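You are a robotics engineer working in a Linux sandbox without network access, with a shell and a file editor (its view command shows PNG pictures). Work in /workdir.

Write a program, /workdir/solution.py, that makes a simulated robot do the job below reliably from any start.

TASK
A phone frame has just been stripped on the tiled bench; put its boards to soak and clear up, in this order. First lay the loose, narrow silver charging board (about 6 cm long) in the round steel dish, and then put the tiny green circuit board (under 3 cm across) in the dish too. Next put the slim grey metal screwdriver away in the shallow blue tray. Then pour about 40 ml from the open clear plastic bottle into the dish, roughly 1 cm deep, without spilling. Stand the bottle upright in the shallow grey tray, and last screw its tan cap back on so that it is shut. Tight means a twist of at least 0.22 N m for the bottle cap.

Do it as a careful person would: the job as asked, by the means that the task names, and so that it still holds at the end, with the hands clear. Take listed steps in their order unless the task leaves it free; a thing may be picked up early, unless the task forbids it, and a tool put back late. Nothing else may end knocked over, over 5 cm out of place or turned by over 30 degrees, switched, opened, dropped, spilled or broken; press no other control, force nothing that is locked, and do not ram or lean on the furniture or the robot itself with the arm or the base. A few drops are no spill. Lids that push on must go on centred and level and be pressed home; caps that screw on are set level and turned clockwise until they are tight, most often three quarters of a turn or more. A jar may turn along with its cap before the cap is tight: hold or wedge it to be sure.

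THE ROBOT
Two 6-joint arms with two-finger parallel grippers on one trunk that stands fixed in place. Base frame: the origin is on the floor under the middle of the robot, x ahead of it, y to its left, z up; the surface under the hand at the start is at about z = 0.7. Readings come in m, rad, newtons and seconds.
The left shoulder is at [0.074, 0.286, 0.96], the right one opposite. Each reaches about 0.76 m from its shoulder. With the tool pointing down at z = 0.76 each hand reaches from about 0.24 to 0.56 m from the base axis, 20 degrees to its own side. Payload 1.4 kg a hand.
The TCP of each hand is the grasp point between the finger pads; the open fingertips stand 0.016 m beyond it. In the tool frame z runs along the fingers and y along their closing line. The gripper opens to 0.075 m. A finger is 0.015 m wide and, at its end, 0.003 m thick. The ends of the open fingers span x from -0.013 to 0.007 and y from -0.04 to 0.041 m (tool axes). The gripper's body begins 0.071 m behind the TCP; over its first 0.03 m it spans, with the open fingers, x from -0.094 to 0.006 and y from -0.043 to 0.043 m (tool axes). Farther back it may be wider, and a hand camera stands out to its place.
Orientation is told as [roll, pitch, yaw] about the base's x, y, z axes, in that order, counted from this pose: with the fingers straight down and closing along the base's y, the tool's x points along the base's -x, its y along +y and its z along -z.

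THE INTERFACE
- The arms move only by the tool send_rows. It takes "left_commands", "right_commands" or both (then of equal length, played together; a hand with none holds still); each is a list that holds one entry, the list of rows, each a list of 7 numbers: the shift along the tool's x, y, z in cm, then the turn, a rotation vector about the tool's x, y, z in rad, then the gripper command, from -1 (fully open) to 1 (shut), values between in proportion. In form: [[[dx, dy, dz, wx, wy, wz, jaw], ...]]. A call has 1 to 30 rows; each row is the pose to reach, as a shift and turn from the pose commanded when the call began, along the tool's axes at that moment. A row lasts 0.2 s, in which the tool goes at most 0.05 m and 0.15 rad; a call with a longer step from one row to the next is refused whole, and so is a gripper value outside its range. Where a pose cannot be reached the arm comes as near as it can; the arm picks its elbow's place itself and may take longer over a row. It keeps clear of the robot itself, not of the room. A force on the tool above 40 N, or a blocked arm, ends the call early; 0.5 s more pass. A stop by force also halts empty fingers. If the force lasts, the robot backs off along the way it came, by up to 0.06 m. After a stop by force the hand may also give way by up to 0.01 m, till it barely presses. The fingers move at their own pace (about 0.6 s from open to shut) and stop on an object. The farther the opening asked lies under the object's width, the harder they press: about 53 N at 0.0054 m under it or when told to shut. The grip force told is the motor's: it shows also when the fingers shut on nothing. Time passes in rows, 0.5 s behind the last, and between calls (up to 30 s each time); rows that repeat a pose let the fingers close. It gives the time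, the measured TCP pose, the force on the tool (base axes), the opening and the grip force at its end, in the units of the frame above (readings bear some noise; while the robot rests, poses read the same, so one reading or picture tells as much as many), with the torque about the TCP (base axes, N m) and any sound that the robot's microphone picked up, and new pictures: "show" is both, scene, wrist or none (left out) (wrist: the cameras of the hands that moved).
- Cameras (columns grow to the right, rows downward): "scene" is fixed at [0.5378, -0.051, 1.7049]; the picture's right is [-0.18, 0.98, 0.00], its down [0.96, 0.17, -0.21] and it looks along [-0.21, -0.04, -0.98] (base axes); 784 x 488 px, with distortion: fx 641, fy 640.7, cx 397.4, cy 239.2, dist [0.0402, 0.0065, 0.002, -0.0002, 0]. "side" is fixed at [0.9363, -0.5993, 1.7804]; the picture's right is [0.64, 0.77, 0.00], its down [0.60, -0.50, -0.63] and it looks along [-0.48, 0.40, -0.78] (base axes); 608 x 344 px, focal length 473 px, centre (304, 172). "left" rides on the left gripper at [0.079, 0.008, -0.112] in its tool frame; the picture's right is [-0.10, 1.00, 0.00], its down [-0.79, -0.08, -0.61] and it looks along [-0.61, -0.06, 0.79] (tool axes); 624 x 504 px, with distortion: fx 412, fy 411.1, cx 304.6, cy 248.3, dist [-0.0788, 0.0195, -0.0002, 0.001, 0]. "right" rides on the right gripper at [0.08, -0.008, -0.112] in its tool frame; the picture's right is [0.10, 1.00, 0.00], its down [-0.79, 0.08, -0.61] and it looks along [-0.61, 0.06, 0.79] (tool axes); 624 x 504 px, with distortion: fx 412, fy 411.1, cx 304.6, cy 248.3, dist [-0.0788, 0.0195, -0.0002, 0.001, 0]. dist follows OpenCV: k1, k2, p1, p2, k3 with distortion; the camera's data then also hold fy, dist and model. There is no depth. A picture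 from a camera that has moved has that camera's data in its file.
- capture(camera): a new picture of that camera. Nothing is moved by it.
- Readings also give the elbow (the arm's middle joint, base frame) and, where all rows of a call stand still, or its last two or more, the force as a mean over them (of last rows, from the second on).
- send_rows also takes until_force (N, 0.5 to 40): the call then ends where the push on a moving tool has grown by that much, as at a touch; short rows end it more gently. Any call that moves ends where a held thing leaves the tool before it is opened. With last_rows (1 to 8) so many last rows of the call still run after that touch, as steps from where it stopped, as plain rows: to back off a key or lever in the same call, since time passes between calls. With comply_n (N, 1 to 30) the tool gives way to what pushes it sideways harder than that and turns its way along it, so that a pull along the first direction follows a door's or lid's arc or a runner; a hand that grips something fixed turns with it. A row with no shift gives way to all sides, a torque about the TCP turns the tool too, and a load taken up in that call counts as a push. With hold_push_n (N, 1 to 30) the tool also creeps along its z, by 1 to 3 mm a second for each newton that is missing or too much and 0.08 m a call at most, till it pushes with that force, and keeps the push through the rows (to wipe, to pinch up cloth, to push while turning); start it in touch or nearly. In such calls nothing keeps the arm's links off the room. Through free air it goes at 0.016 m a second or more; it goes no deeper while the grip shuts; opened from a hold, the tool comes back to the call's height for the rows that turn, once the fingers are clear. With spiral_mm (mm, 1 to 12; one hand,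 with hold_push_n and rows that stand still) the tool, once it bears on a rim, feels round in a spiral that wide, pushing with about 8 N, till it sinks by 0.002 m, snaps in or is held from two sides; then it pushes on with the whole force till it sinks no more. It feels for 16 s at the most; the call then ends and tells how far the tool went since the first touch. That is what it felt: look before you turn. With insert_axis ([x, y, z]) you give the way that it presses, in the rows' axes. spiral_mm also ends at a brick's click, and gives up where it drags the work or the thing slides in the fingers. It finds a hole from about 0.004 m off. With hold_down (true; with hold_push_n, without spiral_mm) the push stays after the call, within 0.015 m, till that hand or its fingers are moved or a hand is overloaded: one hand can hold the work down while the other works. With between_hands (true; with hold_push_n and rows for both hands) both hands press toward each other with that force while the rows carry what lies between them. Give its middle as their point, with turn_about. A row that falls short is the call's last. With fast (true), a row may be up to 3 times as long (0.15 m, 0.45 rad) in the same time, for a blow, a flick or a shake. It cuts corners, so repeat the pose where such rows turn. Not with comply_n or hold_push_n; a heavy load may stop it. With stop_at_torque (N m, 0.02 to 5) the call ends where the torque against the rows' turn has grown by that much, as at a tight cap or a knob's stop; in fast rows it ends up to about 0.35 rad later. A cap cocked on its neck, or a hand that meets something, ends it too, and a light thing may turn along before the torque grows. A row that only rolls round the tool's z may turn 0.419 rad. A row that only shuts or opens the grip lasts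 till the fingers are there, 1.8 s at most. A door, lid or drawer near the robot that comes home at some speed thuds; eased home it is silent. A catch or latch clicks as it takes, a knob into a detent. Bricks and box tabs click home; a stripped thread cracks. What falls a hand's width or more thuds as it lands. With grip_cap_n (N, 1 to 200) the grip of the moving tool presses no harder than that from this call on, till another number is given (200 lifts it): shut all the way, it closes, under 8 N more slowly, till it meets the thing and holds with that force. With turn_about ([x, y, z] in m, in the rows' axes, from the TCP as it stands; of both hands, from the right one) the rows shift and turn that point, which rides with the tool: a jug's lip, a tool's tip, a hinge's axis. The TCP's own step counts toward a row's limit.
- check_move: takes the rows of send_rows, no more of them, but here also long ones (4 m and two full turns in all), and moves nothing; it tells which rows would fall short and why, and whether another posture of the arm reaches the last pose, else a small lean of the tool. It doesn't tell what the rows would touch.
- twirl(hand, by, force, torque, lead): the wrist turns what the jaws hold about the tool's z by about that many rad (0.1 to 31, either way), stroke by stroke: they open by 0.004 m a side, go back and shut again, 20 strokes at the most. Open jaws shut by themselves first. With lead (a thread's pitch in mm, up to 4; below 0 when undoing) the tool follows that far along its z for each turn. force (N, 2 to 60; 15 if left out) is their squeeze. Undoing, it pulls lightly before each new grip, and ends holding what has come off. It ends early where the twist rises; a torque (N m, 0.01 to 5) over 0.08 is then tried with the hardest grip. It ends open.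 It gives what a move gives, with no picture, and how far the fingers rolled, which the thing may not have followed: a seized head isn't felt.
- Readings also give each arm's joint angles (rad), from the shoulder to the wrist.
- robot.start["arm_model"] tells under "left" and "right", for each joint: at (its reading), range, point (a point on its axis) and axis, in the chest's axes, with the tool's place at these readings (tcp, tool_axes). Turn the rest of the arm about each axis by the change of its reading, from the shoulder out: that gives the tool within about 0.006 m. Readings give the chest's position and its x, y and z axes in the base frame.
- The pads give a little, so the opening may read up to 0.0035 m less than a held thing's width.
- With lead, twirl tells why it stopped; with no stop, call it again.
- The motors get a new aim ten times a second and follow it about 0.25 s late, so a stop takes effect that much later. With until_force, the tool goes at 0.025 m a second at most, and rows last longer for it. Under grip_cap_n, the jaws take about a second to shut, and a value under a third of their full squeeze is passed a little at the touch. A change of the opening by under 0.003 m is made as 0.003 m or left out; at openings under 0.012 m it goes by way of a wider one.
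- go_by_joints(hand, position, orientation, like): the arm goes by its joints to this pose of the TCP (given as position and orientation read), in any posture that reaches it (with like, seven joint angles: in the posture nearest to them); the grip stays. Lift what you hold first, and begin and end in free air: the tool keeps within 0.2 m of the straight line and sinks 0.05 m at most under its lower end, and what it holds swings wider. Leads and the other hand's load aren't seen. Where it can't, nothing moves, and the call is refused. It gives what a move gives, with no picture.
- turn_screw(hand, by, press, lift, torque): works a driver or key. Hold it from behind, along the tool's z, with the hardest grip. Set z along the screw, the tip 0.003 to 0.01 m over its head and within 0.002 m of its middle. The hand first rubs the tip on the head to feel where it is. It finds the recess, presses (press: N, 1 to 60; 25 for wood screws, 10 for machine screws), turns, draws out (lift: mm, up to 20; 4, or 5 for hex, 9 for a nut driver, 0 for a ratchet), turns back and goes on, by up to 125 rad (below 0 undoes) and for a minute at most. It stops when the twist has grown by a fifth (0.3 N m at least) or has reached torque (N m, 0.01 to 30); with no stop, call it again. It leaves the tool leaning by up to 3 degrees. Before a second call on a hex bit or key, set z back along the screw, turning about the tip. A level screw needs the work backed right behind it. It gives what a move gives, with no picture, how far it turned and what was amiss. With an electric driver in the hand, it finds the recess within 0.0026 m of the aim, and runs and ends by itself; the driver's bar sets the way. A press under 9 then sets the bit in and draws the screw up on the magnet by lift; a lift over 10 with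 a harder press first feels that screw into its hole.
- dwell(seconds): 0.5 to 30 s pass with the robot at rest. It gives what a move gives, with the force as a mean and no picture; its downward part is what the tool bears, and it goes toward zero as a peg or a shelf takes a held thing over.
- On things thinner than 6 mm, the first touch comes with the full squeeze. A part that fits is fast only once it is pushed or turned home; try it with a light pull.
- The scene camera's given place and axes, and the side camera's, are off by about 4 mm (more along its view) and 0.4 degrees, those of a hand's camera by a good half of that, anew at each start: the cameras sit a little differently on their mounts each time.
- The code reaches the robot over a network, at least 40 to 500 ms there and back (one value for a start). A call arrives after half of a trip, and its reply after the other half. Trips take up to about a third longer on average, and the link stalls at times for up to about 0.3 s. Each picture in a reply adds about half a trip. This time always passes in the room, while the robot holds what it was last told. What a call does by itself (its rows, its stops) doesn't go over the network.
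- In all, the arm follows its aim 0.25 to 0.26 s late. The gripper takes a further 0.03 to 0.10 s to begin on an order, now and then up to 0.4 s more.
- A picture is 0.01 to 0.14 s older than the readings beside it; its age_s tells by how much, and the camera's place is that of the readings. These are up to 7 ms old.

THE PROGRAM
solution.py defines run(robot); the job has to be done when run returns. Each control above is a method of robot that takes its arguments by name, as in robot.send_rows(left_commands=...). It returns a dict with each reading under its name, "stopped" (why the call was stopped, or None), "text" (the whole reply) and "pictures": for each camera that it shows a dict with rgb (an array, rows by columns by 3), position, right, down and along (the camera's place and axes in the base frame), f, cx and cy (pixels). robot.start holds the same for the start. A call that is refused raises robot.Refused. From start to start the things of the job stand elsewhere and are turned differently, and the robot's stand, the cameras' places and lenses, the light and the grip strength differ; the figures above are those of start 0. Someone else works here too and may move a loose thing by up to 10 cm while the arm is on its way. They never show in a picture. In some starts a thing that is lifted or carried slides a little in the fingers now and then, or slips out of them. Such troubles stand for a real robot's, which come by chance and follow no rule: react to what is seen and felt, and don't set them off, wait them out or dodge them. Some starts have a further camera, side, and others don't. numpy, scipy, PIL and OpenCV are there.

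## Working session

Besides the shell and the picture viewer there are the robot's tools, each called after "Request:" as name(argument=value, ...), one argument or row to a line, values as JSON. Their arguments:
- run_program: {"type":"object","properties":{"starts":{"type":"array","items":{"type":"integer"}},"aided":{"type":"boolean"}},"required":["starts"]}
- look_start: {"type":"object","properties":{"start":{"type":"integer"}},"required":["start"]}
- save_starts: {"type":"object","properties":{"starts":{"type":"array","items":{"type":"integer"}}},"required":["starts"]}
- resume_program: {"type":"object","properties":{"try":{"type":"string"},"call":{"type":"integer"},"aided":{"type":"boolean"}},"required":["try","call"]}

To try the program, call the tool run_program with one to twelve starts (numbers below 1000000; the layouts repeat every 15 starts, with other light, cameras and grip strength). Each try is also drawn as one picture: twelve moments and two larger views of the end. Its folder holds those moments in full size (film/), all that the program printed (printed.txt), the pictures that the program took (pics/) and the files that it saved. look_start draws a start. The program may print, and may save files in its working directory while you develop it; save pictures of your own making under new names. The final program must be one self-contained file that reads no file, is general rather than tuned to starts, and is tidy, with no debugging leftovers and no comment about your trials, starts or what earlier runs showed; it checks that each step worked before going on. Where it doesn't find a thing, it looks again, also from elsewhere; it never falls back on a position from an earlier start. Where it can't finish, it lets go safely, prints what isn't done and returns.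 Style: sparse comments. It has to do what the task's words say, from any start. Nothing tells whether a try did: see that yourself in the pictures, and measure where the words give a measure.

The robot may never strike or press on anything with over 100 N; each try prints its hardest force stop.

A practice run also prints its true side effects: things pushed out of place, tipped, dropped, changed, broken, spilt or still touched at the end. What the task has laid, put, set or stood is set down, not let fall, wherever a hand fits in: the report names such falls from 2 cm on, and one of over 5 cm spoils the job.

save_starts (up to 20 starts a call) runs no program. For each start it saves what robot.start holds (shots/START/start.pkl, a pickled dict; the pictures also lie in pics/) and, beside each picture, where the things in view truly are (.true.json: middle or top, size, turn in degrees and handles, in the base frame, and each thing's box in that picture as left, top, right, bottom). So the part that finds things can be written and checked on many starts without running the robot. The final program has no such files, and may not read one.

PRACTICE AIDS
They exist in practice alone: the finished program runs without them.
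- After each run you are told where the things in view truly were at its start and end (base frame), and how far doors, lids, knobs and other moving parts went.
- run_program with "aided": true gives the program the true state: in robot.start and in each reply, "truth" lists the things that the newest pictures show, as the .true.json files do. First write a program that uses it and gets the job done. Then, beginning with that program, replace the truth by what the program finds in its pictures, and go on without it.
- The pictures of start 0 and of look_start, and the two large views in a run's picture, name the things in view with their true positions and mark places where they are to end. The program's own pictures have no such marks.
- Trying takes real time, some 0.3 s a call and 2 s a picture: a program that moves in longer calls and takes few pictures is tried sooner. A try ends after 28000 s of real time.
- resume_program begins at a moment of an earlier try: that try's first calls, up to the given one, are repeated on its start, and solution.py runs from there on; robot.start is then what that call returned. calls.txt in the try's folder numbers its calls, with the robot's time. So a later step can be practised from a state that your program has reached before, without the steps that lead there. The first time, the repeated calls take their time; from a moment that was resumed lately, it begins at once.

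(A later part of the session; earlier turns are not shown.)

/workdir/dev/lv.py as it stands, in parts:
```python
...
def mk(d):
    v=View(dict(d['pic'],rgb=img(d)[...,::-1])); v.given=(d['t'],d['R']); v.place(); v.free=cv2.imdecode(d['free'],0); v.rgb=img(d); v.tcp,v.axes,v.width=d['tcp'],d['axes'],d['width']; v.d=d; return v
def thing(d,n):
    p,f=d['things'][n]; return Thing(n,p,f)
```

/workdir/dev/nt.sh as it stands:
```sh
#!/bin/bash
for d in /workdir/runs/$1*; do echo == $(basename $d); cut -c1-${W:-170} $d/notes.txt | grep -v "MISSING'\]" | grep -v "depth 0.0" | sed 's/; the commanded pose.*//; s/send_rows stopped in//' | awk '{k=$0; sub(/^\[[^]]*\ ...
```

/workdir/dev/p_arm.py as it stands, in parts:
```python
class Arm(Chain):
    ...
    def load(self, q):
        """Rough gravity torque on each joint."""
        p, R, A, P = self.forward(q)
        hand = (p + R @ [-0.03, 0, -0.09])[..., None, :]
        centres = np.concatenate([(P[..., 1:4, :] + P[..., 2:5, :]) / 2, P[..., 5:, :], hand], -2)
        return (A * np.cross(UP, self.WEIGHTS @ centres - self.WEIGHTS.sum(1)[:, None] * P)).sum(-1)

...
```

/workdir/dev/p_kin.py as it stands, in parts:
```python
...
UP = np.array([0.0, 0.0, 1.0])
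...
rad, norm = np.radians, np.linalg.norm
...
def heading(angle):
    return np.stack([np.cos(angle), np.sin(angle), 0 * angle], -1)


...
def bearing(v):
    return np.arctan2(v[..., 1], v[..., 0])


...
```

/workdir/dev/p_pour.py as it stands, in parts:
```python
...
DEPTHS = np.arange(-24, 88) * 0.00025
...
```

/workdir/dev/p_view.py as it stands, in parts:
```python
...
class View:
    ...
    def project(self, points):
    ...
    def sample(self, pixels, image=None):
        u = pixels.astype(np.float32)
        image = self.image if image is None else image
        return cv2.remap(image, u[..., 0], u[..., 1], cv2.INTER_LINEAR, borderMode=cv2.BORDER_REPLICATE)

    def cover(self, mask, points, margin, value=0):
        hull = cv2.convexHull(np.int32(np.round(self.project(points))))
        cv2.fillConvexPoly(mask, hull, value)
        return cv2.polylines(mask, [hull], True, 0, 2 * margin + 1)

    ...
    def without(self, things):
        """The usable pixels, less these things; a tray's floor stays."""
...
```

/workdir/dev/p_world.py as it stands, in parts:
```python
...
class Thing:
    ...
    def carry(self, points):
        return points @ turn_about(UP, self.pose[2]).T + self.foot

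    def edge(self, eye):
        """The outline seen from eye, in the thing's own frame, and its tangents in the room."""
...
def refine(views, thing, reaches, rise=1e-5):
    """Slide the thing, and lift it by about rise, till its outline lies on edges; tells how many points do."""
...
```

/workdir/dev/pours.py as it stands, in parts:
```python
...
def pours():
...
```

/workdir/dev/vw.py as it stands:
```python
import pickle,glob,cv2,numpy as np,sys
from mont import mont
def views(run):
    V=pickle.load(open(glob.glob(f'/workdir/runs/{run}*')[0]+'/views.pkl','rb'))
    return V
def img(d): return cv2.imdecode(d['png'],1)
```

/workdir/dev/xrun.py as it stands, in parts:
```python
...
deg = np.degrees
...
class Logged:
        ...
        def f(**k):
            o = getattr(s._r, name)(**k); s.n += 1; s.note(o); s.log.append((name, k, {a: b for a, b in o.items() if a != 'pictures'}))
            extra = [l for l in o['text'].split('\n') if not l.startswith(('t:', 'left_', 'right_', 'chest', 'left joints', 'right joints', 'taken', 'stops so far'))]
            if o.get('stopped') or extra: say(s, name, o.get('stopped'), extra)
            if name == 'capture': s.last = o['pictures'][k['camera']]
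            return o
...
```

Request:
run_program(
  starts=[248,250,242,251],
  aided=true,
)

```text
start 248: the program ran to its end; ended at 807 s after 318 calls; force stops 0; side effects: none; picture: runs/052_start248/film.png
truly, at the start (base frame, m): charging board middle [0.252, 0.194, 0.702], turned 3.0 degrees; dish top [0.49, 0.074, 0.704], turned 12.0 degrees; small circuit board middle [0.325, 0.334, 0.701], turned 169.0 degrees; steel alcohol dish middle [0.49, 0.074, 0.716], turned 12.0 degrees; grey precision screwdriver middle [0.388, 0.196, 0.704], turned 140.0 degrees; board tray top [0.52, 0.24, 0.702], turned -90.0 degrees; alcohol bottle middle [0.604, -0.235, 0.778], turned 60.0 degrees; scrap tray top [0.352, -0.109, 0.702], turned -23.0 degrees; grey scrap tray middle [0.352, -0.109, 0.712], turned -23.0 degrees; bottle cap middle [0.34, 0.04, 0.711], turned -90.0 degrees; blue board tray middle [0.52, 0.24, 0.712], turned -90.0 degrees; foil tape strip middle [0.584, 0.038, 0.702], turned -90.0 degrees; foil tape tail middle [0.604, 0.038, 0.702], turned to -0.2 degrees (shut 0.0, open 100.0); stripped phone frame middle [0.6, 0.0, 0.703], turned -90.0 degrees
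truly, at the end (base frame, m): charging board middle [0.489, 0.076, 0.706], turned -20.0 degrees; dish top [0.49, 0.074, 0.704], turned 12.0 degrees; small circuit board middle [0.487, 0.076, 0.708], turned 70.0 degrees; steel alcohol dish middle [0.49, 0.074, 0.716], turned 12.0 degrees; grey precision screwdriver middle [0.517, 0.242, 0.706], turned 110.0 degrees; board tray top [0.522, 0.241, 0.702], turned -90.0 degrees; alcohol bottle middle [0.339, -0.108, 0.78], turned 129.0 degrees; scrap tray top [0.353, -0.109, 0.702], turned -23.0 degrees; bottle cap middle [0.339, -0.108, 0.85], turned 13.0 degrees; empty red can middle [0.566, 0.454, 0.768], turned -132.0 degrees; grey scrap tray middle [0.353, -0.109, 0.712], turned -23.0 degrees; sponge middle [0.43, -0.708, 0.716]; blue board tray middle [0.522, 0.241, 0.712], turned -90.0 degrees
truly, parts that move: foil tape tail turns from 0 (shut) to 100 (open) degrees: -0.2 at the start, -0.2 to -0.2 on the way, -0.2 at the end; foil tape tail turns from 0 (shut) to 100 (open) degrees: -0.2 at the start, -0.2 to -0.2 on the way, -0.2 at the end; foil tape tail turns from 0 (shut) to 100 (open) degrees: 0.2 at the start, 0.2 to 0.2 on the way, 0.2 at the end; near board catch slides from 0 (shut) to 1 (open) mm: -0 at the start, -0 to -0 on the way, -0 at the end; far board catch slides from 0 (shut) to 1 (open) mm: -0 at the start, -0 to -0 on the way, -0 at the end
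Trying again: the chip is not between the fingers.
Trying again: the bottle is not where it was seen.

start 250: the program ran to its end; ended at 699 s after 263 calls; force stops 0; side effects: none; picture: runs/052_start250/film.png
truly, at the start (base frame, m): charging board middle [0.264, 0.091, 0.702], turned 109.0 degrees; dish top [0.487, 0.097, 0.704], turned 70.0 degrees; small circuit board middle [0.296, 0.279, 0.701], turned 133.0 degrees; steel alcohol dish middle [0.487, 0.097, 0.716], turned 70.0 degrees; grey precision screwdriver middle [0.402, 0.366, 0.704], turned -115.0 degrees; board tray top [0.52, 0.29, 0.702], turned -90.0 degrees; alcohol bottle middle [0.66, -0.189, 0.778], turned 103.0 degrees; scrap tray top [0.382, -0.047, 0.702], turned -176.0 degrees; bottle cap middle [0.34, 0.09, 0.711], turned -90.0 degrees; grey scrap tray middle [0.382, -0.047, 0.712], turned -176.0 degrees; blue board tray middle [0.52, 0.29, 0.712], turned -90.0 degrees; foil tape strip middle [0.584, 0.088, 0.702], turned -90.0 degrees; foil tape tail middle [0.604, 0.088, 0.702], turned to -0.2 degrees (shut 0.0, open 100.0); stripped phone frame middle [0.6, 0.05, 0.703], turned -90.0 degrees; foil tape tail middle [0.62, 0.088, 0.702], turned to 0.2 degrees (shut 0.0, open 100.0); empty red can middle [0.566, 0.504, 0.768], turned -132.0 degrees
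truly, at the end (base frame, m): charging board middle [0.487, 0.094, 0.706], turned 150.0 degrees; dish top [0.486, 0.098, 0.704], turned 70.0 degrees; small circuit board middle [0.486, 0.102, 0.708], turned 78.0 degrees; steel alcohol dish middle [0.486, 0.098, 0.716], turned 70.0 degrees; grey precision screwdriver middle [0.517, 0.287, 0.706], turned -110.0 degrees; board tray top [0.52, 0.29, 0.702], turned -90.0 degrees; alcohol bottle middle [0.363, -0.05, 0.78], turned 166.0 degrees; scrap tray top [0.382, -0.047, 0.702], turned -176.0 degrees; sponge middle [0.43, -0.658, 0.716]; empty red can middle [0.566, 0.504, 0.768], turned -132.0 degrees; blue board tray middle [0.52, 0.29, 0.712], turned -90.0 degrees; bottle cap middle [0.363, -0.05, 0.85], turned -14.0 degrees; blue phone cover middle [0.325, -0.745, 0.711], turned 0.0 degrees; blue donor phone middle [0.325, -0.745, 0.706], turned 0.0 degrees; donor phone screen middle [0.325, -0.745, 0.701], slid to 0.0001 (shut 0.0, open 0.001)
truly, parts that move: foil tape tail turns from 0 (shut) to 100 (open) degrees: -0.2 at the start, -0.2 to -0.2 on the way, -0.2 at the end; foil tape tail turns from 0 (shut) to 100 (open) degrees: 0.2 at the start, 0.2 to 0.2 on the way, 0.2 at the end; far board catch slides from 0 (shut) to 1 (open) mm: -0 at the start, -0 to -0 on the way, -0 at the end; curved tweezers arm turns from 0 (shut) to 4 (open) degrees: -0 at the start, -0 to -0 on the way, -0 at the end; near board catch slides from 0 (shut) to 1 (open) mm: -0 at the start, -0 to -0 on the way, -0 at the end; foil tape tail turns from 0 (shut) to 100 (open) degrees: -0.2 at the start, -0.2 to -0.2 on the way, -0.2 at the end; donor phone screen slides from 0 (shut) to 1 (open) mm: 0.1 at the start, 0.1 to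 0.1 on the way, 0.1 at the end
Trying again: the chip is not between the fingers.

start 242: the program ran to its end; ended at 620 s after 252 calls; force stops 0; side effects: none; picture: runs/052_start242/film.png
truly, at the start (base frame, m): charging board middle [0.277, 0.058, 0.702], turned -78.0 degrees; dish top [0.441, -0.006, 0.704], turned 129.0 degrees; small circuit board middle [0.31, 0.193, 0.701], turned 140.0 degrees; steel alcohol dish middle [0.441, -0.006, 0.716], turned 129.0 degrees; grey precision screwdriver middle [0.35, 0.237, 0.704], turned -20.0 degrees; board tray top [0.52, 0.19, 0.702], turned -90.0 degrees; alcohol bottle middle [0.586, -0.181, 0.778], turned 163.0 degrees; scrap tray top [0.407, -0.229, 0.702], turned -73.0 degrees; bottle cap middle [0.34, -0.01, 0.711], turned -90.0 degrees; blue board tray middle [0.52, 0.19, 0.712], turned -90.0 degrees; grey scrap tray middle [0.407, -0.229, 0.712], turned -73.0 degrees; foil tape strip middle [0.584, -0.012, 0.702], turned -90.0 degrees; foil tape tail middle [0.604, -0.012, 0.702], turned to -0.2 degrees (shut 0.0, open 100.0); empty red can middle [0.566, 0.404, 0.768], turned -132.0 degrees; foil tape tail middle [0.62, -0.012, 0.702], turned to 0.2 degrees (shut 0.0, open 100.0); stripped phone frame middle [0.6, -0.05, 0.703], turned -90.0 degrees
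truly, at the end (base frame, m): charging board middle [0.44, -0.004, 0.706], turned -130.0 degrees; dish top [0.441, -0.005, 0.704], turned 129.0 degrees; small circuit board middle [0.44, -0.004, 0.708], turned 80.0 degrees; steel alcohol dish middle [0.441, -0.005, 0.716], turned 129.0 degrees; grey precision screwdriver middle [0.52, 0.186, 0.706], turned -69.0 degrees; board tray top [0.52, 0.19, 0.702], turned -90.0 degrees; alcohol bottle middle [0.405, -0.215, 0.78], turned -135.0 degrees; scrap tray top [0.407, -0.229, 0.702], turned -73.0 degrees; bottle cap middle [0.405, -0.215, 0.85], turned 2.0 degrees; grey scrap tray middle [0.407, -0.229, 0.712], turned -73.0 degrees; empty red can middle [0.566, 0.404, 0.768], turned -132.0 degrees
truly, parts that move: foil tape tail turns from 0 (shut) to 100 (open) degrees: -0.2 at the start, -0.2 to -0.2 on the way, -0.2 at the end; foil tape tail turns from 0 (shut) to 100 (open) degrees: 0.2 at the start, 0.2 to 0.2 on the way, 0.2 at the end; near board catch slides from 0 (shut) to 1 (open) mm: -0 at the start, -0 to -0 on the way, -0 at the end; far board catch slides from 0 (shut) to 1 (open) mm: -0 at the start, -0 to -0 on the way, -0 at the end; foil tape tail turns from 0 (shut) to 100 (open) degrees: -0.2 at the start, -0.2 to -0.2 on the way, -0.2 at the end

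start 251: the program ran to its end; ended at 650 s after 251 calls; force stops 0; side effects: none; picture: runs/052_start251/film.png
truly, at the start (base frame, m): charging board middle [0.376, -0.003, 0.702], turned 118.0 degrees; dish top [0.529, -0.006, 0.704], turned -31.0 degrees; small circuit board middle [0.529, 0.183, 0.701], turned -92.0 degrees; steel alcohol dish middle [0.529, -0.006, 0.716], turned -31.0 degrees; grey precision screwdriver middle [0.497, 0.293, 0.704], turned 108.0 degrees; board tray top [0.62, 0.19, 0.702], turned -90.0 degrees; alcohol bottle middle [0.641, -0.271, 0.778], turned 92.0 degrees; scrap tray top [0.444, -0.303, 0.702], turned -81.0 degrees; bottle cap middle [0.44, -0.01, 0.711], turned -90.0 degrees; grey scrap tray middle [0.444, -0.303, 0.712], turned -81.0 degrees; blue board tray middle [0.62, 0.19, 0.712], turned -90.0 degrees
truly, at the end (base frame, m): charging board middle [0.529, -0.004, 0.706], turned 119.0 degrees; dish top [0.529, -0.006, 0.704], turned -31.0 degrees; small circuit board middle [0.533, -0.017, 0.707], turned -36.0 degrees; steel alcohol dish middle [0.529, -0.006, 0.716], turned -31.0 degrees; grey precision screwdriver middle [0.619, 0.193, 0.706], turned 50.0 degrees; board tray top [0.621, 0.189, 0.702], turned -90.0 degrees; alcohol bottle middle [0.434, -0.299, 0.78], turned 125.0 degrees; scrap tray top [0.444, -0.303, 0.702], turned -81.0 degrees; bottle cap middle [0.434, -0.299, 0.85], turned -43.0 degrees; grey scrap tray middle [0.444, -0.303, 0.712], turned -81.0 degrees
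truly, parts that move: foil tape tail turns from 0 (shut) to 100 (open) degrees: -0.2 at the start, -0.2 to -0.2 on the way, -0.2 at the end; foil tape tail turns from 0 (shut) to 100 (open) degrees: 0.2 at the start, 0.2 to 0.2 on the way, 0.2 at the end; far board catch slides from 0 (shut) to 1 (open) mm: -0 at the start, -0 to -0 on the way, -0 at the end; foil tape tail turns from 0 (shut) to 100 (open) degrees: -0.2 at the start, -0.2 to -0.2 on the way, -0.2 at the end; near board catch slides from 0 (shut) to 1 (open) mm: -0 at the start, -0 to -0 on the way, -0 at the end
```

```bash
cd /workdir/dev; X="look|held|lies|across" W=140 ./nt.sh 052_start248; X="look|held|lies|across|picked|bottle err|stood" W=140 ./nt.sh 052_start25;  X="look|held|lies|across|picked|bottle err|stood" W=140 ./nt.sh 052_start242
```

```text
== 052_start248
[39 107s] calib [ 0.3 -0.  -0.5  2.4  2.9 -1.7] [-0.2 -0.4  0.1 -2.  -0.8  0.8] eye [-0.8 -0.8 -0.2] [-0.1 -1.2 -1.4] noise [0.6 0.9 0.9] 16
[50 144s] dragged ('charger', 'dish')
[61 178s] dragged ('charger', 'dish')
[71 212s] dragged ('charger', 'dish')
[81 246s] dragged ('charger', 'dish')
[92 277s] picked charger w 0.015 lean -0.0
[108 323s] >>> Trying again: the chip is not between the fingers.
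[120 358s] dragged ('chip', 'dish')
[130 384s] picked chip w 0.0218 lean 0.0
[148 435s] picked screwdriver w 0.0073 lean -0.0
[162 467s] bottle err [ 1.8 -7.3]  dz -2.2
[165 470s] bottle err [-1.6 -7.1]  dz -2.0
[179 498s] check_move None ['every row is in reach']
[215 606s] depth 6.2 tilt 103.0 ml 29
[220 622s] depth 8.5 tilt 104.7 ml 40
[233 648s] bottle err [  0.3 -11.4]  dz -0.8
[233 648s] stood [('bottle', [0.348, -0.106, 0.78], 0, 131.0), ('grey tray', [0.352, -0.109, 0.712], 0, -23.0)]
[245 675s] picked cap w 0.0315 lean -0.0
[248 682s] bottle err [ 1.  -7.3]  dz 0.6
[252 689s] >>> Trying again: the bottle is not where it was seen.
[256 699s] bottle err [ 0.9 -6.7]  dz 0.8
[260 705s] bottle err [ 0.9 -6.6]  dz 0.9
[267 719s] seated cap-bottle [0.0, 1.0, 73.0] yaw b 130.0 c-b 154.0 tilts 0 0 [ 0.6  0.  14.5]
[272 731s] twist 100..-100 at -100 m 0.03 z -21.3 cap-bottle [0.0, 0.0, 71.0] yaw b 127.0 c-b 317.0 tilts 0 0
[278 744s] bottle err [ 1.  -6.5]  dz 1.5
[298 773s] twist -53..-105 at -104 m 0.14 z -19.7 cap-bottle [-1.0, 0.0, 71.0] yaw b 127.0 c-b 266.0 tilts 0 0
[303 784s]  row 9 (right hand): the torque grew by the amount asked
[305 784s] twist -53..-105 at -76 m 0.02 z -19.8 cap-bottle [0.0, 0.0, 70.0] yaw b 124.0 c-b 245.0 tilts 0 0
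[306 786s]  row 4 (right hand): the torque grew by the amount asked
[308 786s] twist -76..-105 at -76 m -0.02 z -19.9 cap-bottle [0.0, 1.0, 70.0] yaw b 124.0 c-b 245.0 tilts 1 0
[315 798s] bottle err [-0.4 -6.3]  dz 2.0
[316 798s] tight True cap-bottle [0.0, 0.0, 70.0] yaw b 129.0 c-b 244.0 tilts 0 0
== 052_start250
[42 126s] calib [-0.1 -0.5  0.  -2.1 -0.3 -1.1] [-0.7 -0.1 -0.9 -0.2 -2.   0.7] eye [ 0.7 -0.   0.2] [ 0.5  1.2 -1.8] noise [0.8 0.9 1. ] 16
[70 213s] >>> Trying again: the chip is not between the fingers.
[131 369s] check_move None ['every row is in reach']
[167 486s] depth 5.8 tilt 103.0 ml 27
[172 503s] depth 8.0 tilt 105.1 ml 38
[209 592s] seated cap-bottle [0.0, 0.0, 73.0] yaw b -179.0 c-b 90.0 tilts 0 0 [ 3.   0.  14.8]
[214 606s] twist 100..-100 at -100 m 0.05 z -20.5 cap-bottle [1.0, 1.0, 71.0] yaw b 168.0 c-b 263.0 tilts 1 1
[242 656s] twist -60..-105 at -104 m 0.05 z -21.6 cap-bottle [0.0, 0.0, 71.0] yaw b 168.0 c-b 219.0 tilts 0 0
[248 672s]  row 12 (right hand): the torque grew by the amount asked
[250 672s] twist -60..-105 at -101 m 0.06 z -19.0 cap-bottle [0.0, 0.0, 70.0] yaw b 167.0 c-b 179.0 tilts 1 1
[251 674s]  row 3 (right hand): the torque grew by the amount asked
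[253 674s] twist -101..-105 at -102 m 0.02 z -19.4 cap-bottle [1.0, 1.0, 71.0] yaw b 166.0 c-b 179.0 tilts 1 1
[261 688s] tight True cap-bottle [0.0, 0.0, 70.0] yaw b 166.0 c-b 180.0 tilts 0 0
== 052_start251
[37 105s] calib [ 0.1 -0.  -0.3  4.2 -0.3  0.2] [-0.3 -0.4 -0.3  1.  -1.3 -1.5] eye [-2.1  0.8  2.3] [-0.8  0.4 -1.6] noise [0.8 0.9 1.1] 16
[68 198s] dragged ('chip', 'dish')
[128 350s] check_move None ['every row is in reach']
[139 382s] depth 0.7 tilt 92.0 ml 3
[144 398s] depth 0.7 tilt 94.0 ml 3
[149 414s] depth 1.4 tilt 96.0 ml 6
[154 430s] depth 1.4 tilt 98.0 ml 6
[159 446s] depth 2.0 tilt 100.3 ml 10
[164 462s] depth 5.5 tilt 103.0 ml 26
[169 477s] depth 14.9 tilt 105.3 ml 70
[206 562s] seated cap-bottle [1.0, 0.0, 77.0] yaw b 124.0 c-b 102.0 tilts 0 0 [-1.1  0.  15.3]
[211 575s] twist 100..-100 at -99 m 0.08 z -23.2 cap-bottle [0.0, 0.0, 71.0] yaw b 117.0 c-b 269.0 tilts 1 0
[235 624s]  row 20 (right hand): the torque grew by the amount asked
[237 624s] twist 30..-82 at -49 m 0.02 z -22.4 cap-bottle [-1.0, 0.0, 70.0] yaw b 115.0 c-b 192.0 tilts 1 1
[238 626s]  row 4 (right hand): the torque grew by the amount asked
[240 626s] twist -49..-82 at -50 m -0.05 z -22.4 cap-bottle [-1.0, 1.0, 71.0] yaw b 114.0 c-b 193.0 tilts 1 1
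[248 638s] tight True cap-bottle [0.0, 0.0, 70.0] yaw b 125.0 c-b 192.0 tilts 0 0
== 052_start242
[39 110s] calib [ 0.   0.1  0.2  5.4  0.7 -0.3] [-0.3 -0.3 -0.4 -0.4 -0.8  3.6] eye [0.1 1.5 1.6] [-0.2  1.7 -1.2] noise [ 1.4  1.6 16.3] 16
[41 115s] survey ['screwdriver err [-18.   6.] 176.0']
[58 158s] survey ['charger MISSING', 'screwdriver err [-18.   6.] 176.0']
[76 209s] survey ['chip MISSING', 'screwdriver err [-18.   6.] 176.0']
[77 209s] survey ['screwdriver err [-13.5   3. ] 176.0']
[115 304s] check_move None ['right hand would fall short: row 1, 2 (row 1: the arm would meet the other arm; short by 0.008 m and 0.017 rad;
[119 309s] check_move None ['every row is in reach']
[165 446s] depth 6.8 tilt 112.7 ml 32
[170 462s] depth 8.8 tilt 115.9 ml 41
[206 538s] seated cap-bottle [0.0, -1.0, 74.0] yaw b -143.0 c-b 47.0 tilts 1 1 [ 1.9  0.  14.9]
[211 550s] twist 100..-100 at -100 m 0.04 z -21.8 cap-bottle [0.0, 0.0, 71.0] yaw b -150.0 c-b 215.0 tilts 0 0
[237 596s]  row 21 (right hand): the torque grew by the amount asked
[239 596s] twist 0..-105 at -79 m 0.05 z -19.0 cap-bottle [-1.0, 0.0, 70.0] yaw b -152.0 c-b 137.0 tilts 1 1
[240 598s]  row 4 (right hand): the torque grew by the amount asked
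[242 598s] twist -79..-105 at -80 m 0.09 z -19.9 cap-bottle [0.0, 0.0, 70.0] yaw b -153.0 c-b 137.0 tilts 0 0
[250 610s] tight True cap-bottle [0.0, 0.0, 70.0] yaw b -135.0 c-b 137.0 tilts 0 0
```

```bash
cd /workdir/dev; cat pours.py; cat t43.py; cat lv.py; cat rp.py | head -60
```

```text
from lv import *
import glob,re
def pours():
    out={}
    for d in sorted(glob.glob('/workdir/runs/*/notes.txt')):
        run=d.split('/')[-2]; L=[re.match(r'\[(\d+) \d+s\] depth ([\d.]+) tilt ([\d.]+)',l) for l in open(d)]; L=[(int(m[1]),float(m[2]),float(m[3])) for m in L if m]
        if not L: continue
        V={v['n']:v for v in views(run)}
        if L[0][0] not in V: continue
        tag=V[L[0][0]]['tag']; e=max(n for n in V if n<L[0][0] and V[n]['tag']==tag)
        out[run]=(V[e],[(V[n],dd,t) for n,dd,t in L])
    return out
if __name__=='__main__':
    P=pours(); pickle.dump(P,open('pours.pkl','wb'))
    for run,(e,L) in P.items():
        dish=thing(e,'dish'); print(run,'d %.2f slope %.0f'%(norm(e['t']-dish.foot),deg(np.arcsin((e['t']-dish.foot)[2]/norm(e['t']-dish.foot)))),[(t,d) for _,d,t in L if t>97])
        print('    cam moved',[round(norm(np.array(v['pic']['position'])-e['pic']['position'])*1e3,1) for v,_,_ in L[-4:]],[round(deg(norm(np.array(v['pic']['along'])-e['pic']['along'])),2) for v,_,_ in L[-4:]])
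        s=[]
        for v in [e]+[l[0] for l in L]:
            th=Thing('dish',dish.pose); n=refine([mk(v)],th,(6,4,2.5)); s.append((*((th.foot-dish.foot)[:2]*1e3).round(1),n))
        print('    ',*['%.1f,%.1f:%d'%x for x in s])
from lv import *
P=pickle.load(open('pours.pkl','rb'))
WALL=np.arange(-0.006,0.022,0.00025)
def wall(d):
    v=mk(d); dish=thing(d,'dish'); refine([v],dish,(6,4,2.5))
    z,around=np.meshgrid(WALL+.004,np.linspace(-.7,.7,70),indexing='ij')
    w=heading(bearing(dish.foot-v.t)+around)*(0.0368+0.18*z)[...,None]+UP*z[...,None]
    return v.sample(v.project(dish.foot+w))
def lift(a,b):
    old,new=(np.gradient(np.exp(w[...,0]),axis=0) for w in (a,b))
    c=[(old[12:44]*new[12+k:44+k]).sum()/norm(old[12:44])/norm(new[12+k:44+k]) for k in range(28)]
    return np.argmax(c)*.25,max(c),c[0]
def blue(a,b):
    st=np.correlate(np.median((b-a)[...,1],1),np.repeat([.1,-.1],10),'same')*(WALL>.001)*(WALL<.018)
    return WALL[st.argmax()]*1e3,st.max()
for run,(e,L) in P.items():
    if len(L)<3 or sys.argv[1:] and not any(a in run for a in sys.argv[1:]): continue
    a=wall(e); print(run)
    for d,dd,t in L[-7:]:
        b=wall(d); l=lift(a,b); bl=blue(a,b); print('   %.1f old %.1f'%(t,dd),' blue %.1f (%.3f)'%bl,' lift %.2f (%.2f %.2f)'%l,'ratio %.2f'%(l[0]/bl[0]))
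from lib import *
from vw import views,img
def mk(d):
    v=View(dict(d['pic'],rgb=img(d)[...,::-1])); v.given=(d['t'],d['R']); v.place(); v.free=cv2.imdecode(d['free'],0); v.rgb=img(d); v.tcp,v.axes,v.width=d['tcp'],d['axes'],d['width']; v.d=d; return v
def thing(d,n):
    p,f=d['things'][n]; return Thing(n,p,f)
from lv import *
import glob
class End(Exception): pass
class Replay:
    class Refused(Exception): pass
    def __init__(s,run):
        s.dir=d=glob.glob(f'/workdir/runs/{run}*')[0]; s.C=pickle.load(open(d+'/calls.pkl','rb')); s.V={v['n']:v for v in pickle.load(open(d+'/views.pkl','rb'))}
        s.start=pickle.load(open(d+'/start.pkl','rb')) if os.path.exists(d+'/start.pkl') else load(int(d.split('start')[1])); s.n=0; s.stop=10**9
    def __getattr__(s,name):
        def f(**k):
            if s.n>=min(len(s.C),s.stop): raise End()
            n,kk,o=s.C[s.n]; s.n+=1
            assert n==name,(s.n,n,name)
            if n=='capture': v=s.V[s.n]; o=dict(o,pictures={kk['camera']:dict(v['pic'],rgb=img(v)[...,::-1].copy())})
            return o
        return f
    def view(s,J,n):
        d=s.V[n]; pic=dict(d['pic'],rgb=img(d)[...,::-1].copy())
        if d['tag']=='scene':
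            v=View(pic); v.noise[:]=J.scene.noise if J.scene else 0; v.place()
        else:
            a=J.arms[d['tag']=='right']; a.q=None; a.play=0.; a.read(s.start)
            for nm,k,o in s.C[:n]:
                if nm=='send_rows' and a.hand+'_commands' in k: a.read(o)
            v=HandView(pic,a)
        v.rgb=img(d); v.d=d; return v
```

```bash
cd /workdir/dev; export OMP_NUM_THREADS=1; cat > t60.py <<'E'
from lv import *
from pours import pours
P=pours(); pickle.dump(P,open('pours.pkl','wb'))
e,L=P[sys.argv[1]]
tops=[];walls=[]
for d in [e]+[l[0] for l in L][-6:]:
    v=mk(d); dish=thing(d,'dish'); n=refine([v],dish,(6,4,2.5)); c=v.project(dish.foot+UP*.015); r=int(.055*412/norm(v.t-dish.foot))
    im=cv2.getRectSubPix(v.rgb,(2*r,2*r),tuple(map(float,c))); tops.append(cv2.resize(im,(220,220),interpolation=cv2.INTER_CUBIC))
    z,around=np.meshgrid(DEPTHS+.004,np.linspace(-.7,.7,70),indexing='ij')
    w=heading(bearing(dish.foot-v.t)+around)*(0.0368+0.18*z)[...,None]+UP*z[...,None]
    walls.append(cv2.resize(v.sample(v.project(dish.foot+w),v.rgb)[::-1],(220,280)))
    print(d['n'],n,norm(v.t-dish.foot).round(3),deg(np.arcsin((v.t-dish.foot)[2]/norm(v.t-dish.foot))).round())
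im=np.vstack([np.hstack(tops),np.hstack(walls)]).astype(float); im=np.clip(im*170/np.percentile(im,80),0,255)
cv2.imwrite('/tmp/a.png',im.astype(np.uint8))
E
timeout 300 python t60.py 052_start251; timeout 200 python t43.py 052
```

```text
129 60 0.35 33.0
144 43 0.353 32.0
149 45 0.353 32.0
154 44 0.354 32.0
159 37 0.354 32.0
164 35 0.354 32.0
169 30 0.352 32.0
052_start242
   96.0 old 0.0  blue 4.5 (0.014)  lift 0.00 (0.96 0.96) ratio 0.00
   98.0 old 0.0  blue 4.5 (0.009)  lift 0.00 (0.98 0.98) ratio 0.00
   100.3 old 0.0  blue 1.8 (0.006)  lift 0.00 (0.98 0.98) ratio 0.00
   103.0 old 0.0  blue 2.5 (0.011)  lift 0.00 (0.98 0.98) ratio 0.00
   106.8 old 0.0  blue 1.8 (0.007)  lift 0.00 (0.98 0.98) ratio 0.00
   112.7 old 6.8  blue 6.8 (0.041)  lift 2.25 (0.92 -0.37) ratio 0.33
   115.9 old 8.8  blue 8.8 (0.047)  lift 3.00 (0.96 -0.43) ratio 0.34
052_start248
   92.0 old 0.0  blue 1.3 (0.004)  lift 0.00 (0.94 0.94) ratio 0.00
   94.0 old 0.0  blue 1.0 (0.005)  lift 0.00 (0.94 0.94) ratio 0.00
   96.0 old 0.0  blue 2.0 (0.013)  lift 0.00 (0.94 0.94) ratio 0.00
   98.0 old 0.0  blue 2.3 (0.005)  lift 0.00 (0.94 0.94) ratio 0.00
   100.3 old 0.0  blue 1.0 (0.024)  lift 0.00 (0.81 0.81) ratio 0.00
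   103.0 old 6.2  blue 6.3 (0.044)  lift 2.00 (0.81 -0.27) ratio 0.32
   104.7 old 8.5  blue 8.5 (0.053)  lift 3.25 (0.79 -0.17) ratio 0.38
052_start250
   92.0 old 0.0  blue 2.0 (0.005)  lift 0.00 (0.98 0.98) ratio 0.00
   94.0 old 0.0  blue 1.0 (0.009)  lift 0.00 (0.97 0.97) ratio 0.00
   96.0 old 0.0  blue 1.0 (0.008)  lift 0.00 (0.97 0.97) ratio 0.00
   98.0 old 0.0  blue 1.3 (0.008)  lift 0.00 (0.96 0.96) ratio 0.00
   100.3 old 0.0  blue 1.5 (0.008)  lift 0.00 (0.95 0.95) ratio 0.00
   103.0 old 5.8  blue 5.8 (0.040)  lift 1.75 (0.83 -0.12) ratio 0.30
   105.1 old 8.0  blue 8.0 (0.047)  lift 3.00 (0.83 -0.26) ratio 0.37
052_start251
   92.0 old 0.7  blue 8.3 (0.005)  lift 0.25 (0.94 0.94) ratio 0.03
   94.0 old 0.7  blue 8.3 (0.007)  lift 0.50 (0.89 0.87) ratio 0.06
   96.0 old 1.4  blue 1.0 (0.015)  lift 0.50 (0.94 0.90) ratio 0.50
   98.0 old 1.4  blue 8.5 (0.005)  lift 0.50 (0.88 0.85) ratio 0.06
   100.3 old 2.0  blue 1.0 (0.013)  lift 1.00 (0.82 0.73) ratio 1.00
   103.0 old 5.5  blue 5.8 (0.044)  lift 3.00 (0.68 -0.02) ratio 0.52
   105.3 old 14.9  blue 8.5 (0.050)  lift 6.00 (0.69 -0.14) ratio 0.71
```

View /tmp/a.png

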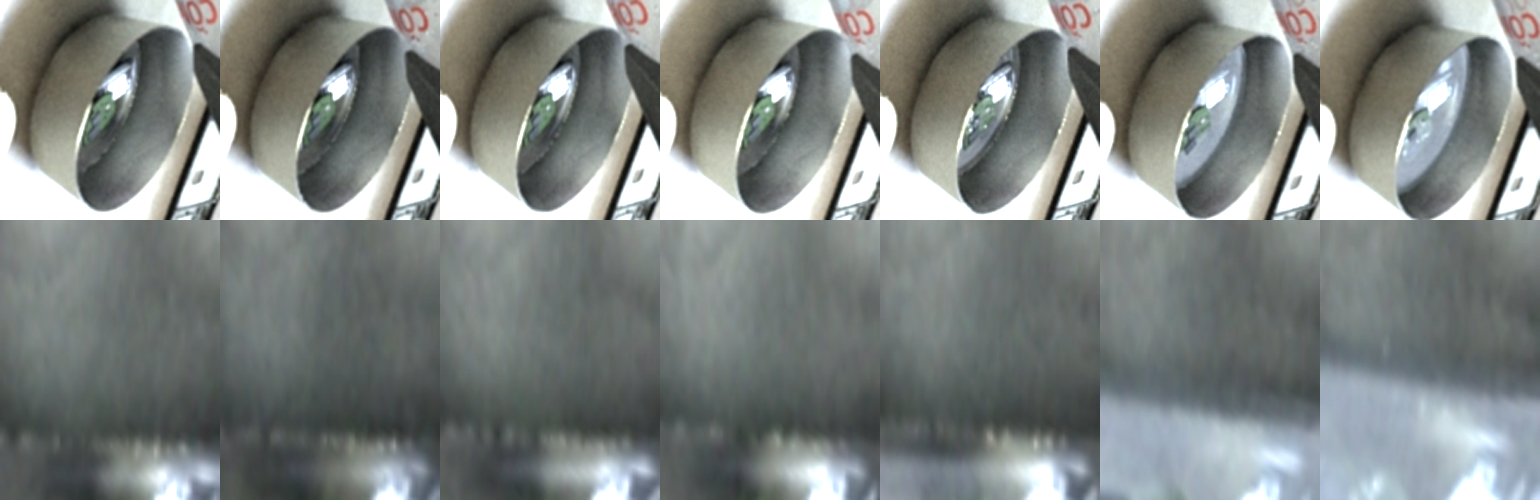

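```bash
cd /workdir/dev; export OMP_NUM_THREADS=1; cat > t61.py <<'E'
from lv import *
P=pickle.load(open('pours.pkl','rb'))
for run,(e,L) in P.items():
    if len(L)<2: continue
    v0=mk(e); dish=thing(e,'dish'); n0=refine([v0],dish,(6,4,2.5)); c=v0.project(dish.foot+UP*.015); r=int(.06*412/norm(v0.t-dish.foot))
    out=[]
    for d,_,_ in (L[0],L[len(L)//2],L[-1]):
        v=mk(d); a=cv2.getRectSubPix(v0.image[...,0].copy(),(2*r,2*r),tuple(map(float,c))); b=cv2.getRectSubPix(v.image[...,0].copy(),(2*r,2*r),tuple(map(float,c)))
        s,_=cv2.phaseCorrelate(a,b)
        out.append('%.1fmm %.2fdeg px %.1f,%.1f'%(norm(np.array(d['pic']['position'])-e['pic']['position'])*1e3,deg(norm(np.array(d['pic']['along'])-e['pic']['along'])),*s))
    print(run,n0,'d %.2f'%norm(v0.t-dish.foot),' | '.join(out))
E
timeout 300 python t61.py
```

```text
036_start211 65 d 0.34 0.4mm 0.07deg px -0.0,-0.4 | 1.9mm 0.22deg px 0.0,-0.9 | 2.6mm 0.32deg px 0.1,-0.8
044_start210 64 d 0.39 0.5mm 0.02deg px -0.1,-0.3 | 2.6mm 0.22deg px -0.4,-0.7 | 3.3mm 0.32deg px 0.0,-0.5
044_start212 65 d 0.39 0.6mm 0.02deg px -0.1,0.5 | 1.7mm 0.06deg px -0.4,1.2 | 2.1mm 0.08deg px -0.4,1.0
044_start217 61 d 0.39 0.3mm 0.05deg px -0.2,-0.1 | 1.4mm 0.20deg px -0.5,-0.1 | 2.1mm 0.30deg px -0.7,-0.0
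047_start228 38 d 0.36 0.5mm 0.05deg px -0.1,-0.2 | 2.1mm 0.18deg px -0.1,-0.3 | 3.1mm 0.28deg px 0.1,-0.2
047_start229 68 d 0.35 0.6mm 0.05deg px -0.0,-0.0 | 2.2mm 0.16deg px -0.1,-0.3 | 3.1mm 0.22deg px -0.0,-0.0
047_start230 66 d 0.40 0.7mm 0.07deg px 0.2,-0.0 | 2.3mm 0.22deg px 0.1,-0.8 | 3.1mm 0.32deg px 0.5,-0.3
047_start236 53 d 0.40 0.6mm 0.09deg px 1.9,0.5 | 2.1mm 0.26deg px 4.2,-2.5 | 2.7mm 0.36deg px 3.1,-0.2
047_start237 56 d 0.36 0.9mm 0.05deg px -0.1,-0.2 | 2.3mm 0.23deg px 0.0,-0.5 | 2.7mm 0.32deg px 0.1,-0.2
048_start231 63 d 0.31 0.9mm 0.06deg px 0.3,-0.5 | 2.0mm 0.18deg px 0.3,-1.0 | 2.5mm 0.24deg px 0.1,-0.6
048_start234 62 d 0.31 0.9mm 0.07deg px 0.5,0.3 | 2.1mm 0.14deg px 1.2,0.6 | 3.4mm 0.15deg px 2.0,-1.5
048_start235 45 d 0.31 0.5mm 0.04deg px -0.2,-0.1 | 2.2mm 0.15deg px -0.4,0.0 | 3.1mm 0.25deg px -0.3,0.4
048_start238 56 d 0.31 0.6mm 0.06deg px 0.2,0.9 | 1.8mm 0.19deg px -1.4,2.5 | 2.3mm 0.24deg px -5.2,3.9
048_start239 64 d 0.39 0.5mm 0.04deg px 0.3,0.0 | 2.0mm 0.15deg px -0.7,-1.5 | 2.7mm 0.25deg px -2.7,-1.9
052_start242 68 d 0.39 0.6mm 0.05deg px -0.5,0.2 | 1.9mm 0.19deg px -1.3,1.1 | 2.4mm 0.27deg px -2.4,1.8
052_start248 57 d 0.31 0.7mm 0.03deg px -0.2,-0.2 | 1.9mm 0.17deg px -0.2,-0.5 | 2.9mm 0.26deg px 0.2,-0.6
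052_start250 54 d 0.31 0.9mm 0.05deg px -0.8,-0.1 | 2.7mm 0.13deg px -1.7,0.1 | 3.4mm 0.20deg px -1.5,0.4
052_start251 60 d 0.35 0.9mm 0.11deg px 0.3,0.2 | 2.4mm 0.38deg px 0.2,0.3 | 3.1mm 0.44deg px 0.0,0.1
```

```bash
cd /workdir/dev; export OMP_NUM_THREADS=1; cat > t62.py <<'E'
from lv import *
P=pickle.load(open('pours.pkl','rb')); e,L=P[sys.argv[1]]
v0=mk(e); dish=thing(e,'dish'); c=v0.project(dish.foot+UP*.015).astype(int); r=80; T=[]
for d in (e,L[len(L)//2][0],L[-1][0]):
    v=mk(d); th=thing(d,'dish'); refine([v],th,(6,4,2.5)); im=cv2.resize(v.rgb[c[1]-r:c[1]+r,c[0]-r:c[0]+r],None,fx=3.2,fy=3.2,interpolation=cv2.INTER_CUBIC)
    for p in v.project(th.carry(th.edge(v.t)[0])): cv2.circle(im,np.int32((p-c+r+.5)*3.2),1,(0,0,255),-1)
    T.append(im); print(th.pose,v.t)
cv2.imwrite('/tmp/a.png',np.hstack(T))
E
timeout 300 python t62.py 052_start251
```

```text
[ 0.5321 -0.008  -0.075 ] [0.2473 0.0656 0.889 ]
[ 0.5359 -0.0121  0.0275] [0.2473 0.0656 0.889 ]
[ 0.5351 -0.0098 -0.1354] [0.2473 0.0656 0.889 ]
```

View /tmp/a.png

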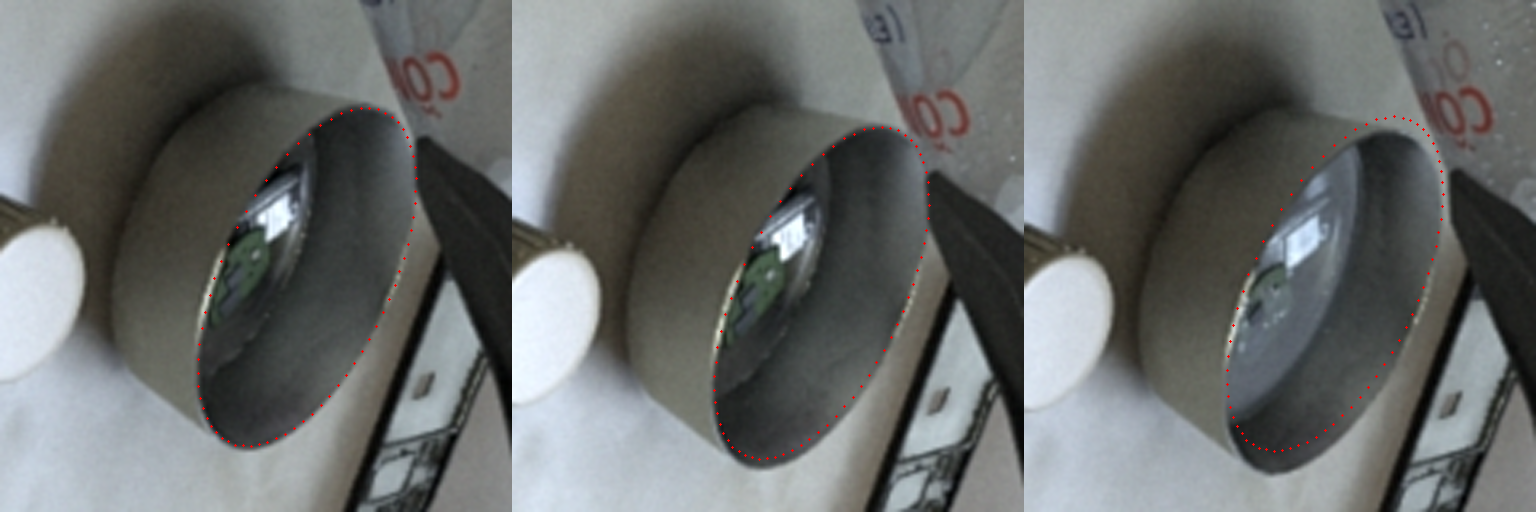

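```bash
cd /workdir/dev; export OMP_NUM_THREADS=1; cat > t63.py <<'E'
from lv import *
import time
P=pickle.load(open('pours.pkl','rb'))
def lift(a,b):
    old,new=(np.gradient(np.exp(w[...,0]),axis=0)[12:] for w in (a,b))
    c=[(old[:36]*new[k:k+36]).sum()/norm(old[:36])/norm(new[k:k+36]) for k in range(24)]
    k=int(np.argmax(c)); f=0 if k in(0,23) else (c[k-1]-c[k+1])/(c[k-1]-2*c[k]+c[k+1])/2
    return (k+f)*.25,max(c)
def blue(a,b):
    st=np.correlate(np.median((b-a)[...,1],1),np.repeat([.1,-.1],10),'same')*(DEPTHS>.001)*(DEPTHS<.018)
    return DEPTHS[st.argmax()]*1e3,st.max()
mode={'a':cv2.MOTION_AFFINE,'e':cv2.MOTION_EUCLIDEAN}[sys.argv[1]]
for run,(e,L) in P.items():
    if len(L)<2: continue
    v=mk(e); dish=thing(e,'dish'); refine([v],dish,(6,4,2.5))
    z,around=np.meshgrid(DEPTHS+.004,np.linspace(-.7,.7,70),indexing='ij')
    px=v.project(dish.foot+heading(bearing(dish.foot-v.t)+around)*(0.0368+0.18*z)[...,None]+UP*z[...,None])
    rim=dish.carry(dish.shape.points)+UP*dish.shape.top
    mask=v.free&~v.without([dish])&~v.cover(0*v.free,rim,3,1)
    a=v.sample(px); warp=np.eye(2,3,dtype=np.float32); dry=[]; wet=[]; cc=[]
    for d,dd,t in L:
        w=mk(d)
        try: c,warp=cv2.findTransformECC(w.image[...,0].copy(),v.image[...,0].copy(),warp,mode,(3,40,1e-5),mask,3)
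        except cv2.error: c=0
        cc.append(c); b=w.sample(cv2.transform(px,cv2.invertAffineTransform(warp))); l=lift(a,b); bl=blue(a,b)
        if bl[1]>.025: wet.append('%.1f: %.1f>%.1f(%.3f) r%.2f'%(t,dd,*bl,l[0]/bl[0]))
        else: dry.append(l[0])
    print(run[-3:],'cc %.2f'%min(cc),'dry',np.round(dry[-4:],1),' | '.join(wet))
E
time timeout 500 python t63.py e; timeout 500 python t63.py a | cut -c1-140
```

```text
211 cc 0.97 dry [0. 0. 0. 0.] 103.3: 5.3>5.8(0.049) r0.25 | 106.2: 8.5>8.8(0.050) r0.34 | 107.2: 8.5>9.0(0.052) r0.35 | 108.2: 9.0>9.2(0.049) r0.33
210 cc 0.95 dry [0.2 0.2 0.  0. ] 103.3: 4.8>6.2(0.050) r0.35 | 106.6: 7.3>8.2(0.061) r0.40 | 108.9: 7.8>8.8(0.052) r0.41 | 111.1: 8.8>9.8(0.061) r0.41
212 cc 0.96 dry [0. 0. 0. 0.] 103.3: 8.8>5.8(0.045) r0.20
217 cc 0.96 dry [0. 0. 0. 0.] 103.3: 4.0>4.2(0.037) r0.34 | 107.1: 6.8>7.2(0.041) r0.37 | 110.1: 8.3>8.8(0.039) r0.37 | 111.8: 8.5>9.0(0.042) r0.38 | 113.2: 8.8>9.2(0.039) r0.34
228 cc 0.96 dry [0.5 0.3 0.  0.2] 103.0: 0.7>3.8(0.057) r0.22 | 106.8: 7.0>7.5(0.051) r0.30 | 108.5: 8.2>9.2(0.047) r0.35
229 cc 0.97 dry [0.3 0.2 0.  0. ] 103.0: 3.5>4.0(0.046) r0.28 | 106.7: 7.2>7.2(0.053) r0.38 | 108.2: 8.2>8.2(0.046) r0.38
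230 cc 0.96 dry [0. 0. 0. 0.] 103.0: 5.8>6.0(0.043) r0.31 | 105.1: 7.8>7.8(0.045) r0.33 | 105.8: 8.0>8.0(0.038) r0.37
236 cc 0.83 dry [0.5 1.5 2.9 3.7] 
237 cc 0.96 dry [0. 0. 0. 0.] 106.8: 6.2>6.5(0.051) r0.37 | 109.4: 7.5>7.8(0.051) r0.37 | 110.9: 8.0>8.2(0.044) r0.37
231 cc 0.96 dry [0.  0.  0.  0.2] 103.0: 1.2>1.5(0.072) r0.84 | 106.8: 5.2>5.2(0.045) r0.37 | 110.5: 8.2>8.0(0.045) r0.40
234 cc 0.95 dry [0. 0. 0. 0.] 103.0: 2.0>1.2(0.061) r0.68 | 106.8: 8.8>1.8(0.038) r1.46
235 cc 0.95 dry [0.2 0.  0.  0. ] 106.8: 3.0>3.3(0.044) r0.19 | 112.7: 9.0>8.8(0.050) r0.35
238 cc 0.92 dry [0. 0. 0. 0.] 103.0: 5.4>1.2(0.035) r0.33 | 105.3: 6.5>5.0(0.049) r0.32 | 107.3: 7.8>6.0(0.050) r0.31 | 108.2: 8.5>6.2(0.051) r0.32
239 cc 0.92 dry [0. 0. 0. 0.] 103.0: 5.2>5.0(0.050) r0.26 | 105.4: 7.2>7.0(0.041) r0.38 | 106.7: 8.2>7.8(0.045) r0.38
242 cc 0.98 dry [0. 0. 0. 0.] 112.7: 6.8>6.2(0.041) r0.34 | 115.9: 8.8>8.5(0.046) r0.35
248 cc 0.97 dry [0.2 0.2 0.2 0.2] 103.0: 6.2>6.5(0.043) r0.33 | 104.7: 8.5>8.5(0.052) r0.38
250 cc 0.98 dry [0.2 0.  0.  0. ] 103.0: 5.8>5.8(0.039) r0.31 | 105.1: 8.0>7.8(0.047) r0.35
251 cc 0.91 dry [0.2 0.4 0.  0.2] 103.0: 5.5>3.8(0.051) r0.39 | 105.3: 14.9>5.0(0.057) r0.55
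211 cc 0.97 dry [0. 0. 0. 0.] 103.3: 5.3>5.8(0.048) r0.27 | 106.2: 8.5>8.8(0.049) r0.34 | 107.2: 8.5>9.0(0.052) r0.34 | 108.2: 9.0>9.5(0.051
210 cc 0.95 dry [0. 0. 0. 0.] 103.3: 4.8>5.8(0.048) r0.30 | 106.6: 7.3>7.5(0.064) r0.35 | 108.9: 7.8>8.0(0.055) r0.39 | 111.1: 8.8>8.8(0.062
212 cc 0.96 dry [0.  0.  0.  0.1] 103.3: 8.8>5.5(0.043) r0.20
217 cc 0.95 dry [0. 0. 0. 0.] 103.3: 4.0>4.2(0.034) r0.27 | 107.1: 6.8>5.8(0.044) r0.28 | 110.1: 8.3>8.0(0.042) r0.31 | 111.8: 8.5>8.2(0.044
228 cc 0.97 dry [0. 0. 0. 0.] 103.0: 0.7>3.5(0.060) r0.26 | 106.8: 7.0>7.5(0.051) r0.29 | 108.5: 8.2>8.5(0.048) r0.31
229 cc 0.97 dry [0. 0. 0. 0.] 103.0: 3.5>3.0(0.047) r0.23 | 106.7: 7.2>6.8(0.055) r0.35 | 108.2: 8.2>8.0(0.048) r0.35
230 cc 0.97 dry [0. 0. 0. 0.] 103.0: 5.8>5.5(0.044) r0.31 | 105.1: 7.8>7.0(0.046) r0.34 | 105.8: 8.0>7.5(0.040) r0.33
236 cc 0.94 dry [0.  0.7 2.4 2.6] 
237 cc 0.97 dry [0.  0.  0.4 0. ] 106.8: 6.2>6.0(0.050) r0.33 | 109.4: 7.5>7.2(0.051) r0.35 | 110.9: 8.0>8.5(0.044) r0.37
231 cc 0.97 dry [0. 0. 0. 0.] 103.0: 1.2>1.2(0.073) r0.83 | 106.8: 5.2>5.0(0.045) r0.40 | 110.5: 8.2>7.8(0.045) r0.42
234 cc 0.94 dry [0. 0. 0. 0.] 103.0: 2.0>1.5(0.059) r0.63 | 106.8: 8.8>1.8(0.042) r1.29
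235 cc 0.94 dry [0. 0. 0. 0.] 106.8: 3.0>3.0(0.044) r0.15 | 112.7: 9.0>8.8(0.050) r0.33
238 cc 0.93 dry [0. 0. 0. 0.] 103.0: 5.4>1.2(0.034) r0.42 | 105.3: 6.5>5.2(0.048) r0.33 | 107.3: 7.8>6.2(0.050) r0.31 | 108.2: 8.5>6.2(0.049
239 cc 0.92 dry [0. 0. 0. 0.] 103.0: 5.2>4.8(0.050) r0.27 | 105.4: 7.2>6.5(0.043) r0.35 | 106.7: 8.2>7.2(0.047) r0.34
242 cc 0.97 dry [0.2 0.3 0.  0. ] 112.7: 6.8>6.0(0.042) r0.31 | 115.9: 8.8>8.8(0.046) r0.33
248 cc 0.98 dry [0. 0. 0. 0.] 103.0: 6.2>5.8(0.044) r0.28 | 104.7: 8.5>8.0(0.051) r0.33
250 cc 0.98 dry [0. 0. 0. 0.] 103.0: 5.8>5.5(0.039) r0.29 | 105.1: 8.0>7.8(0.047) r0.35
251 cc 0.90 dry [0.8 1.1 0.  0.7] 103.0: 5.5>3.3(0.054) r0.33 | 105.3: 14.9>5.2(0.057) r0.54
real	1m7.033s
user	1m11.687s
sys	0m5.078s
```

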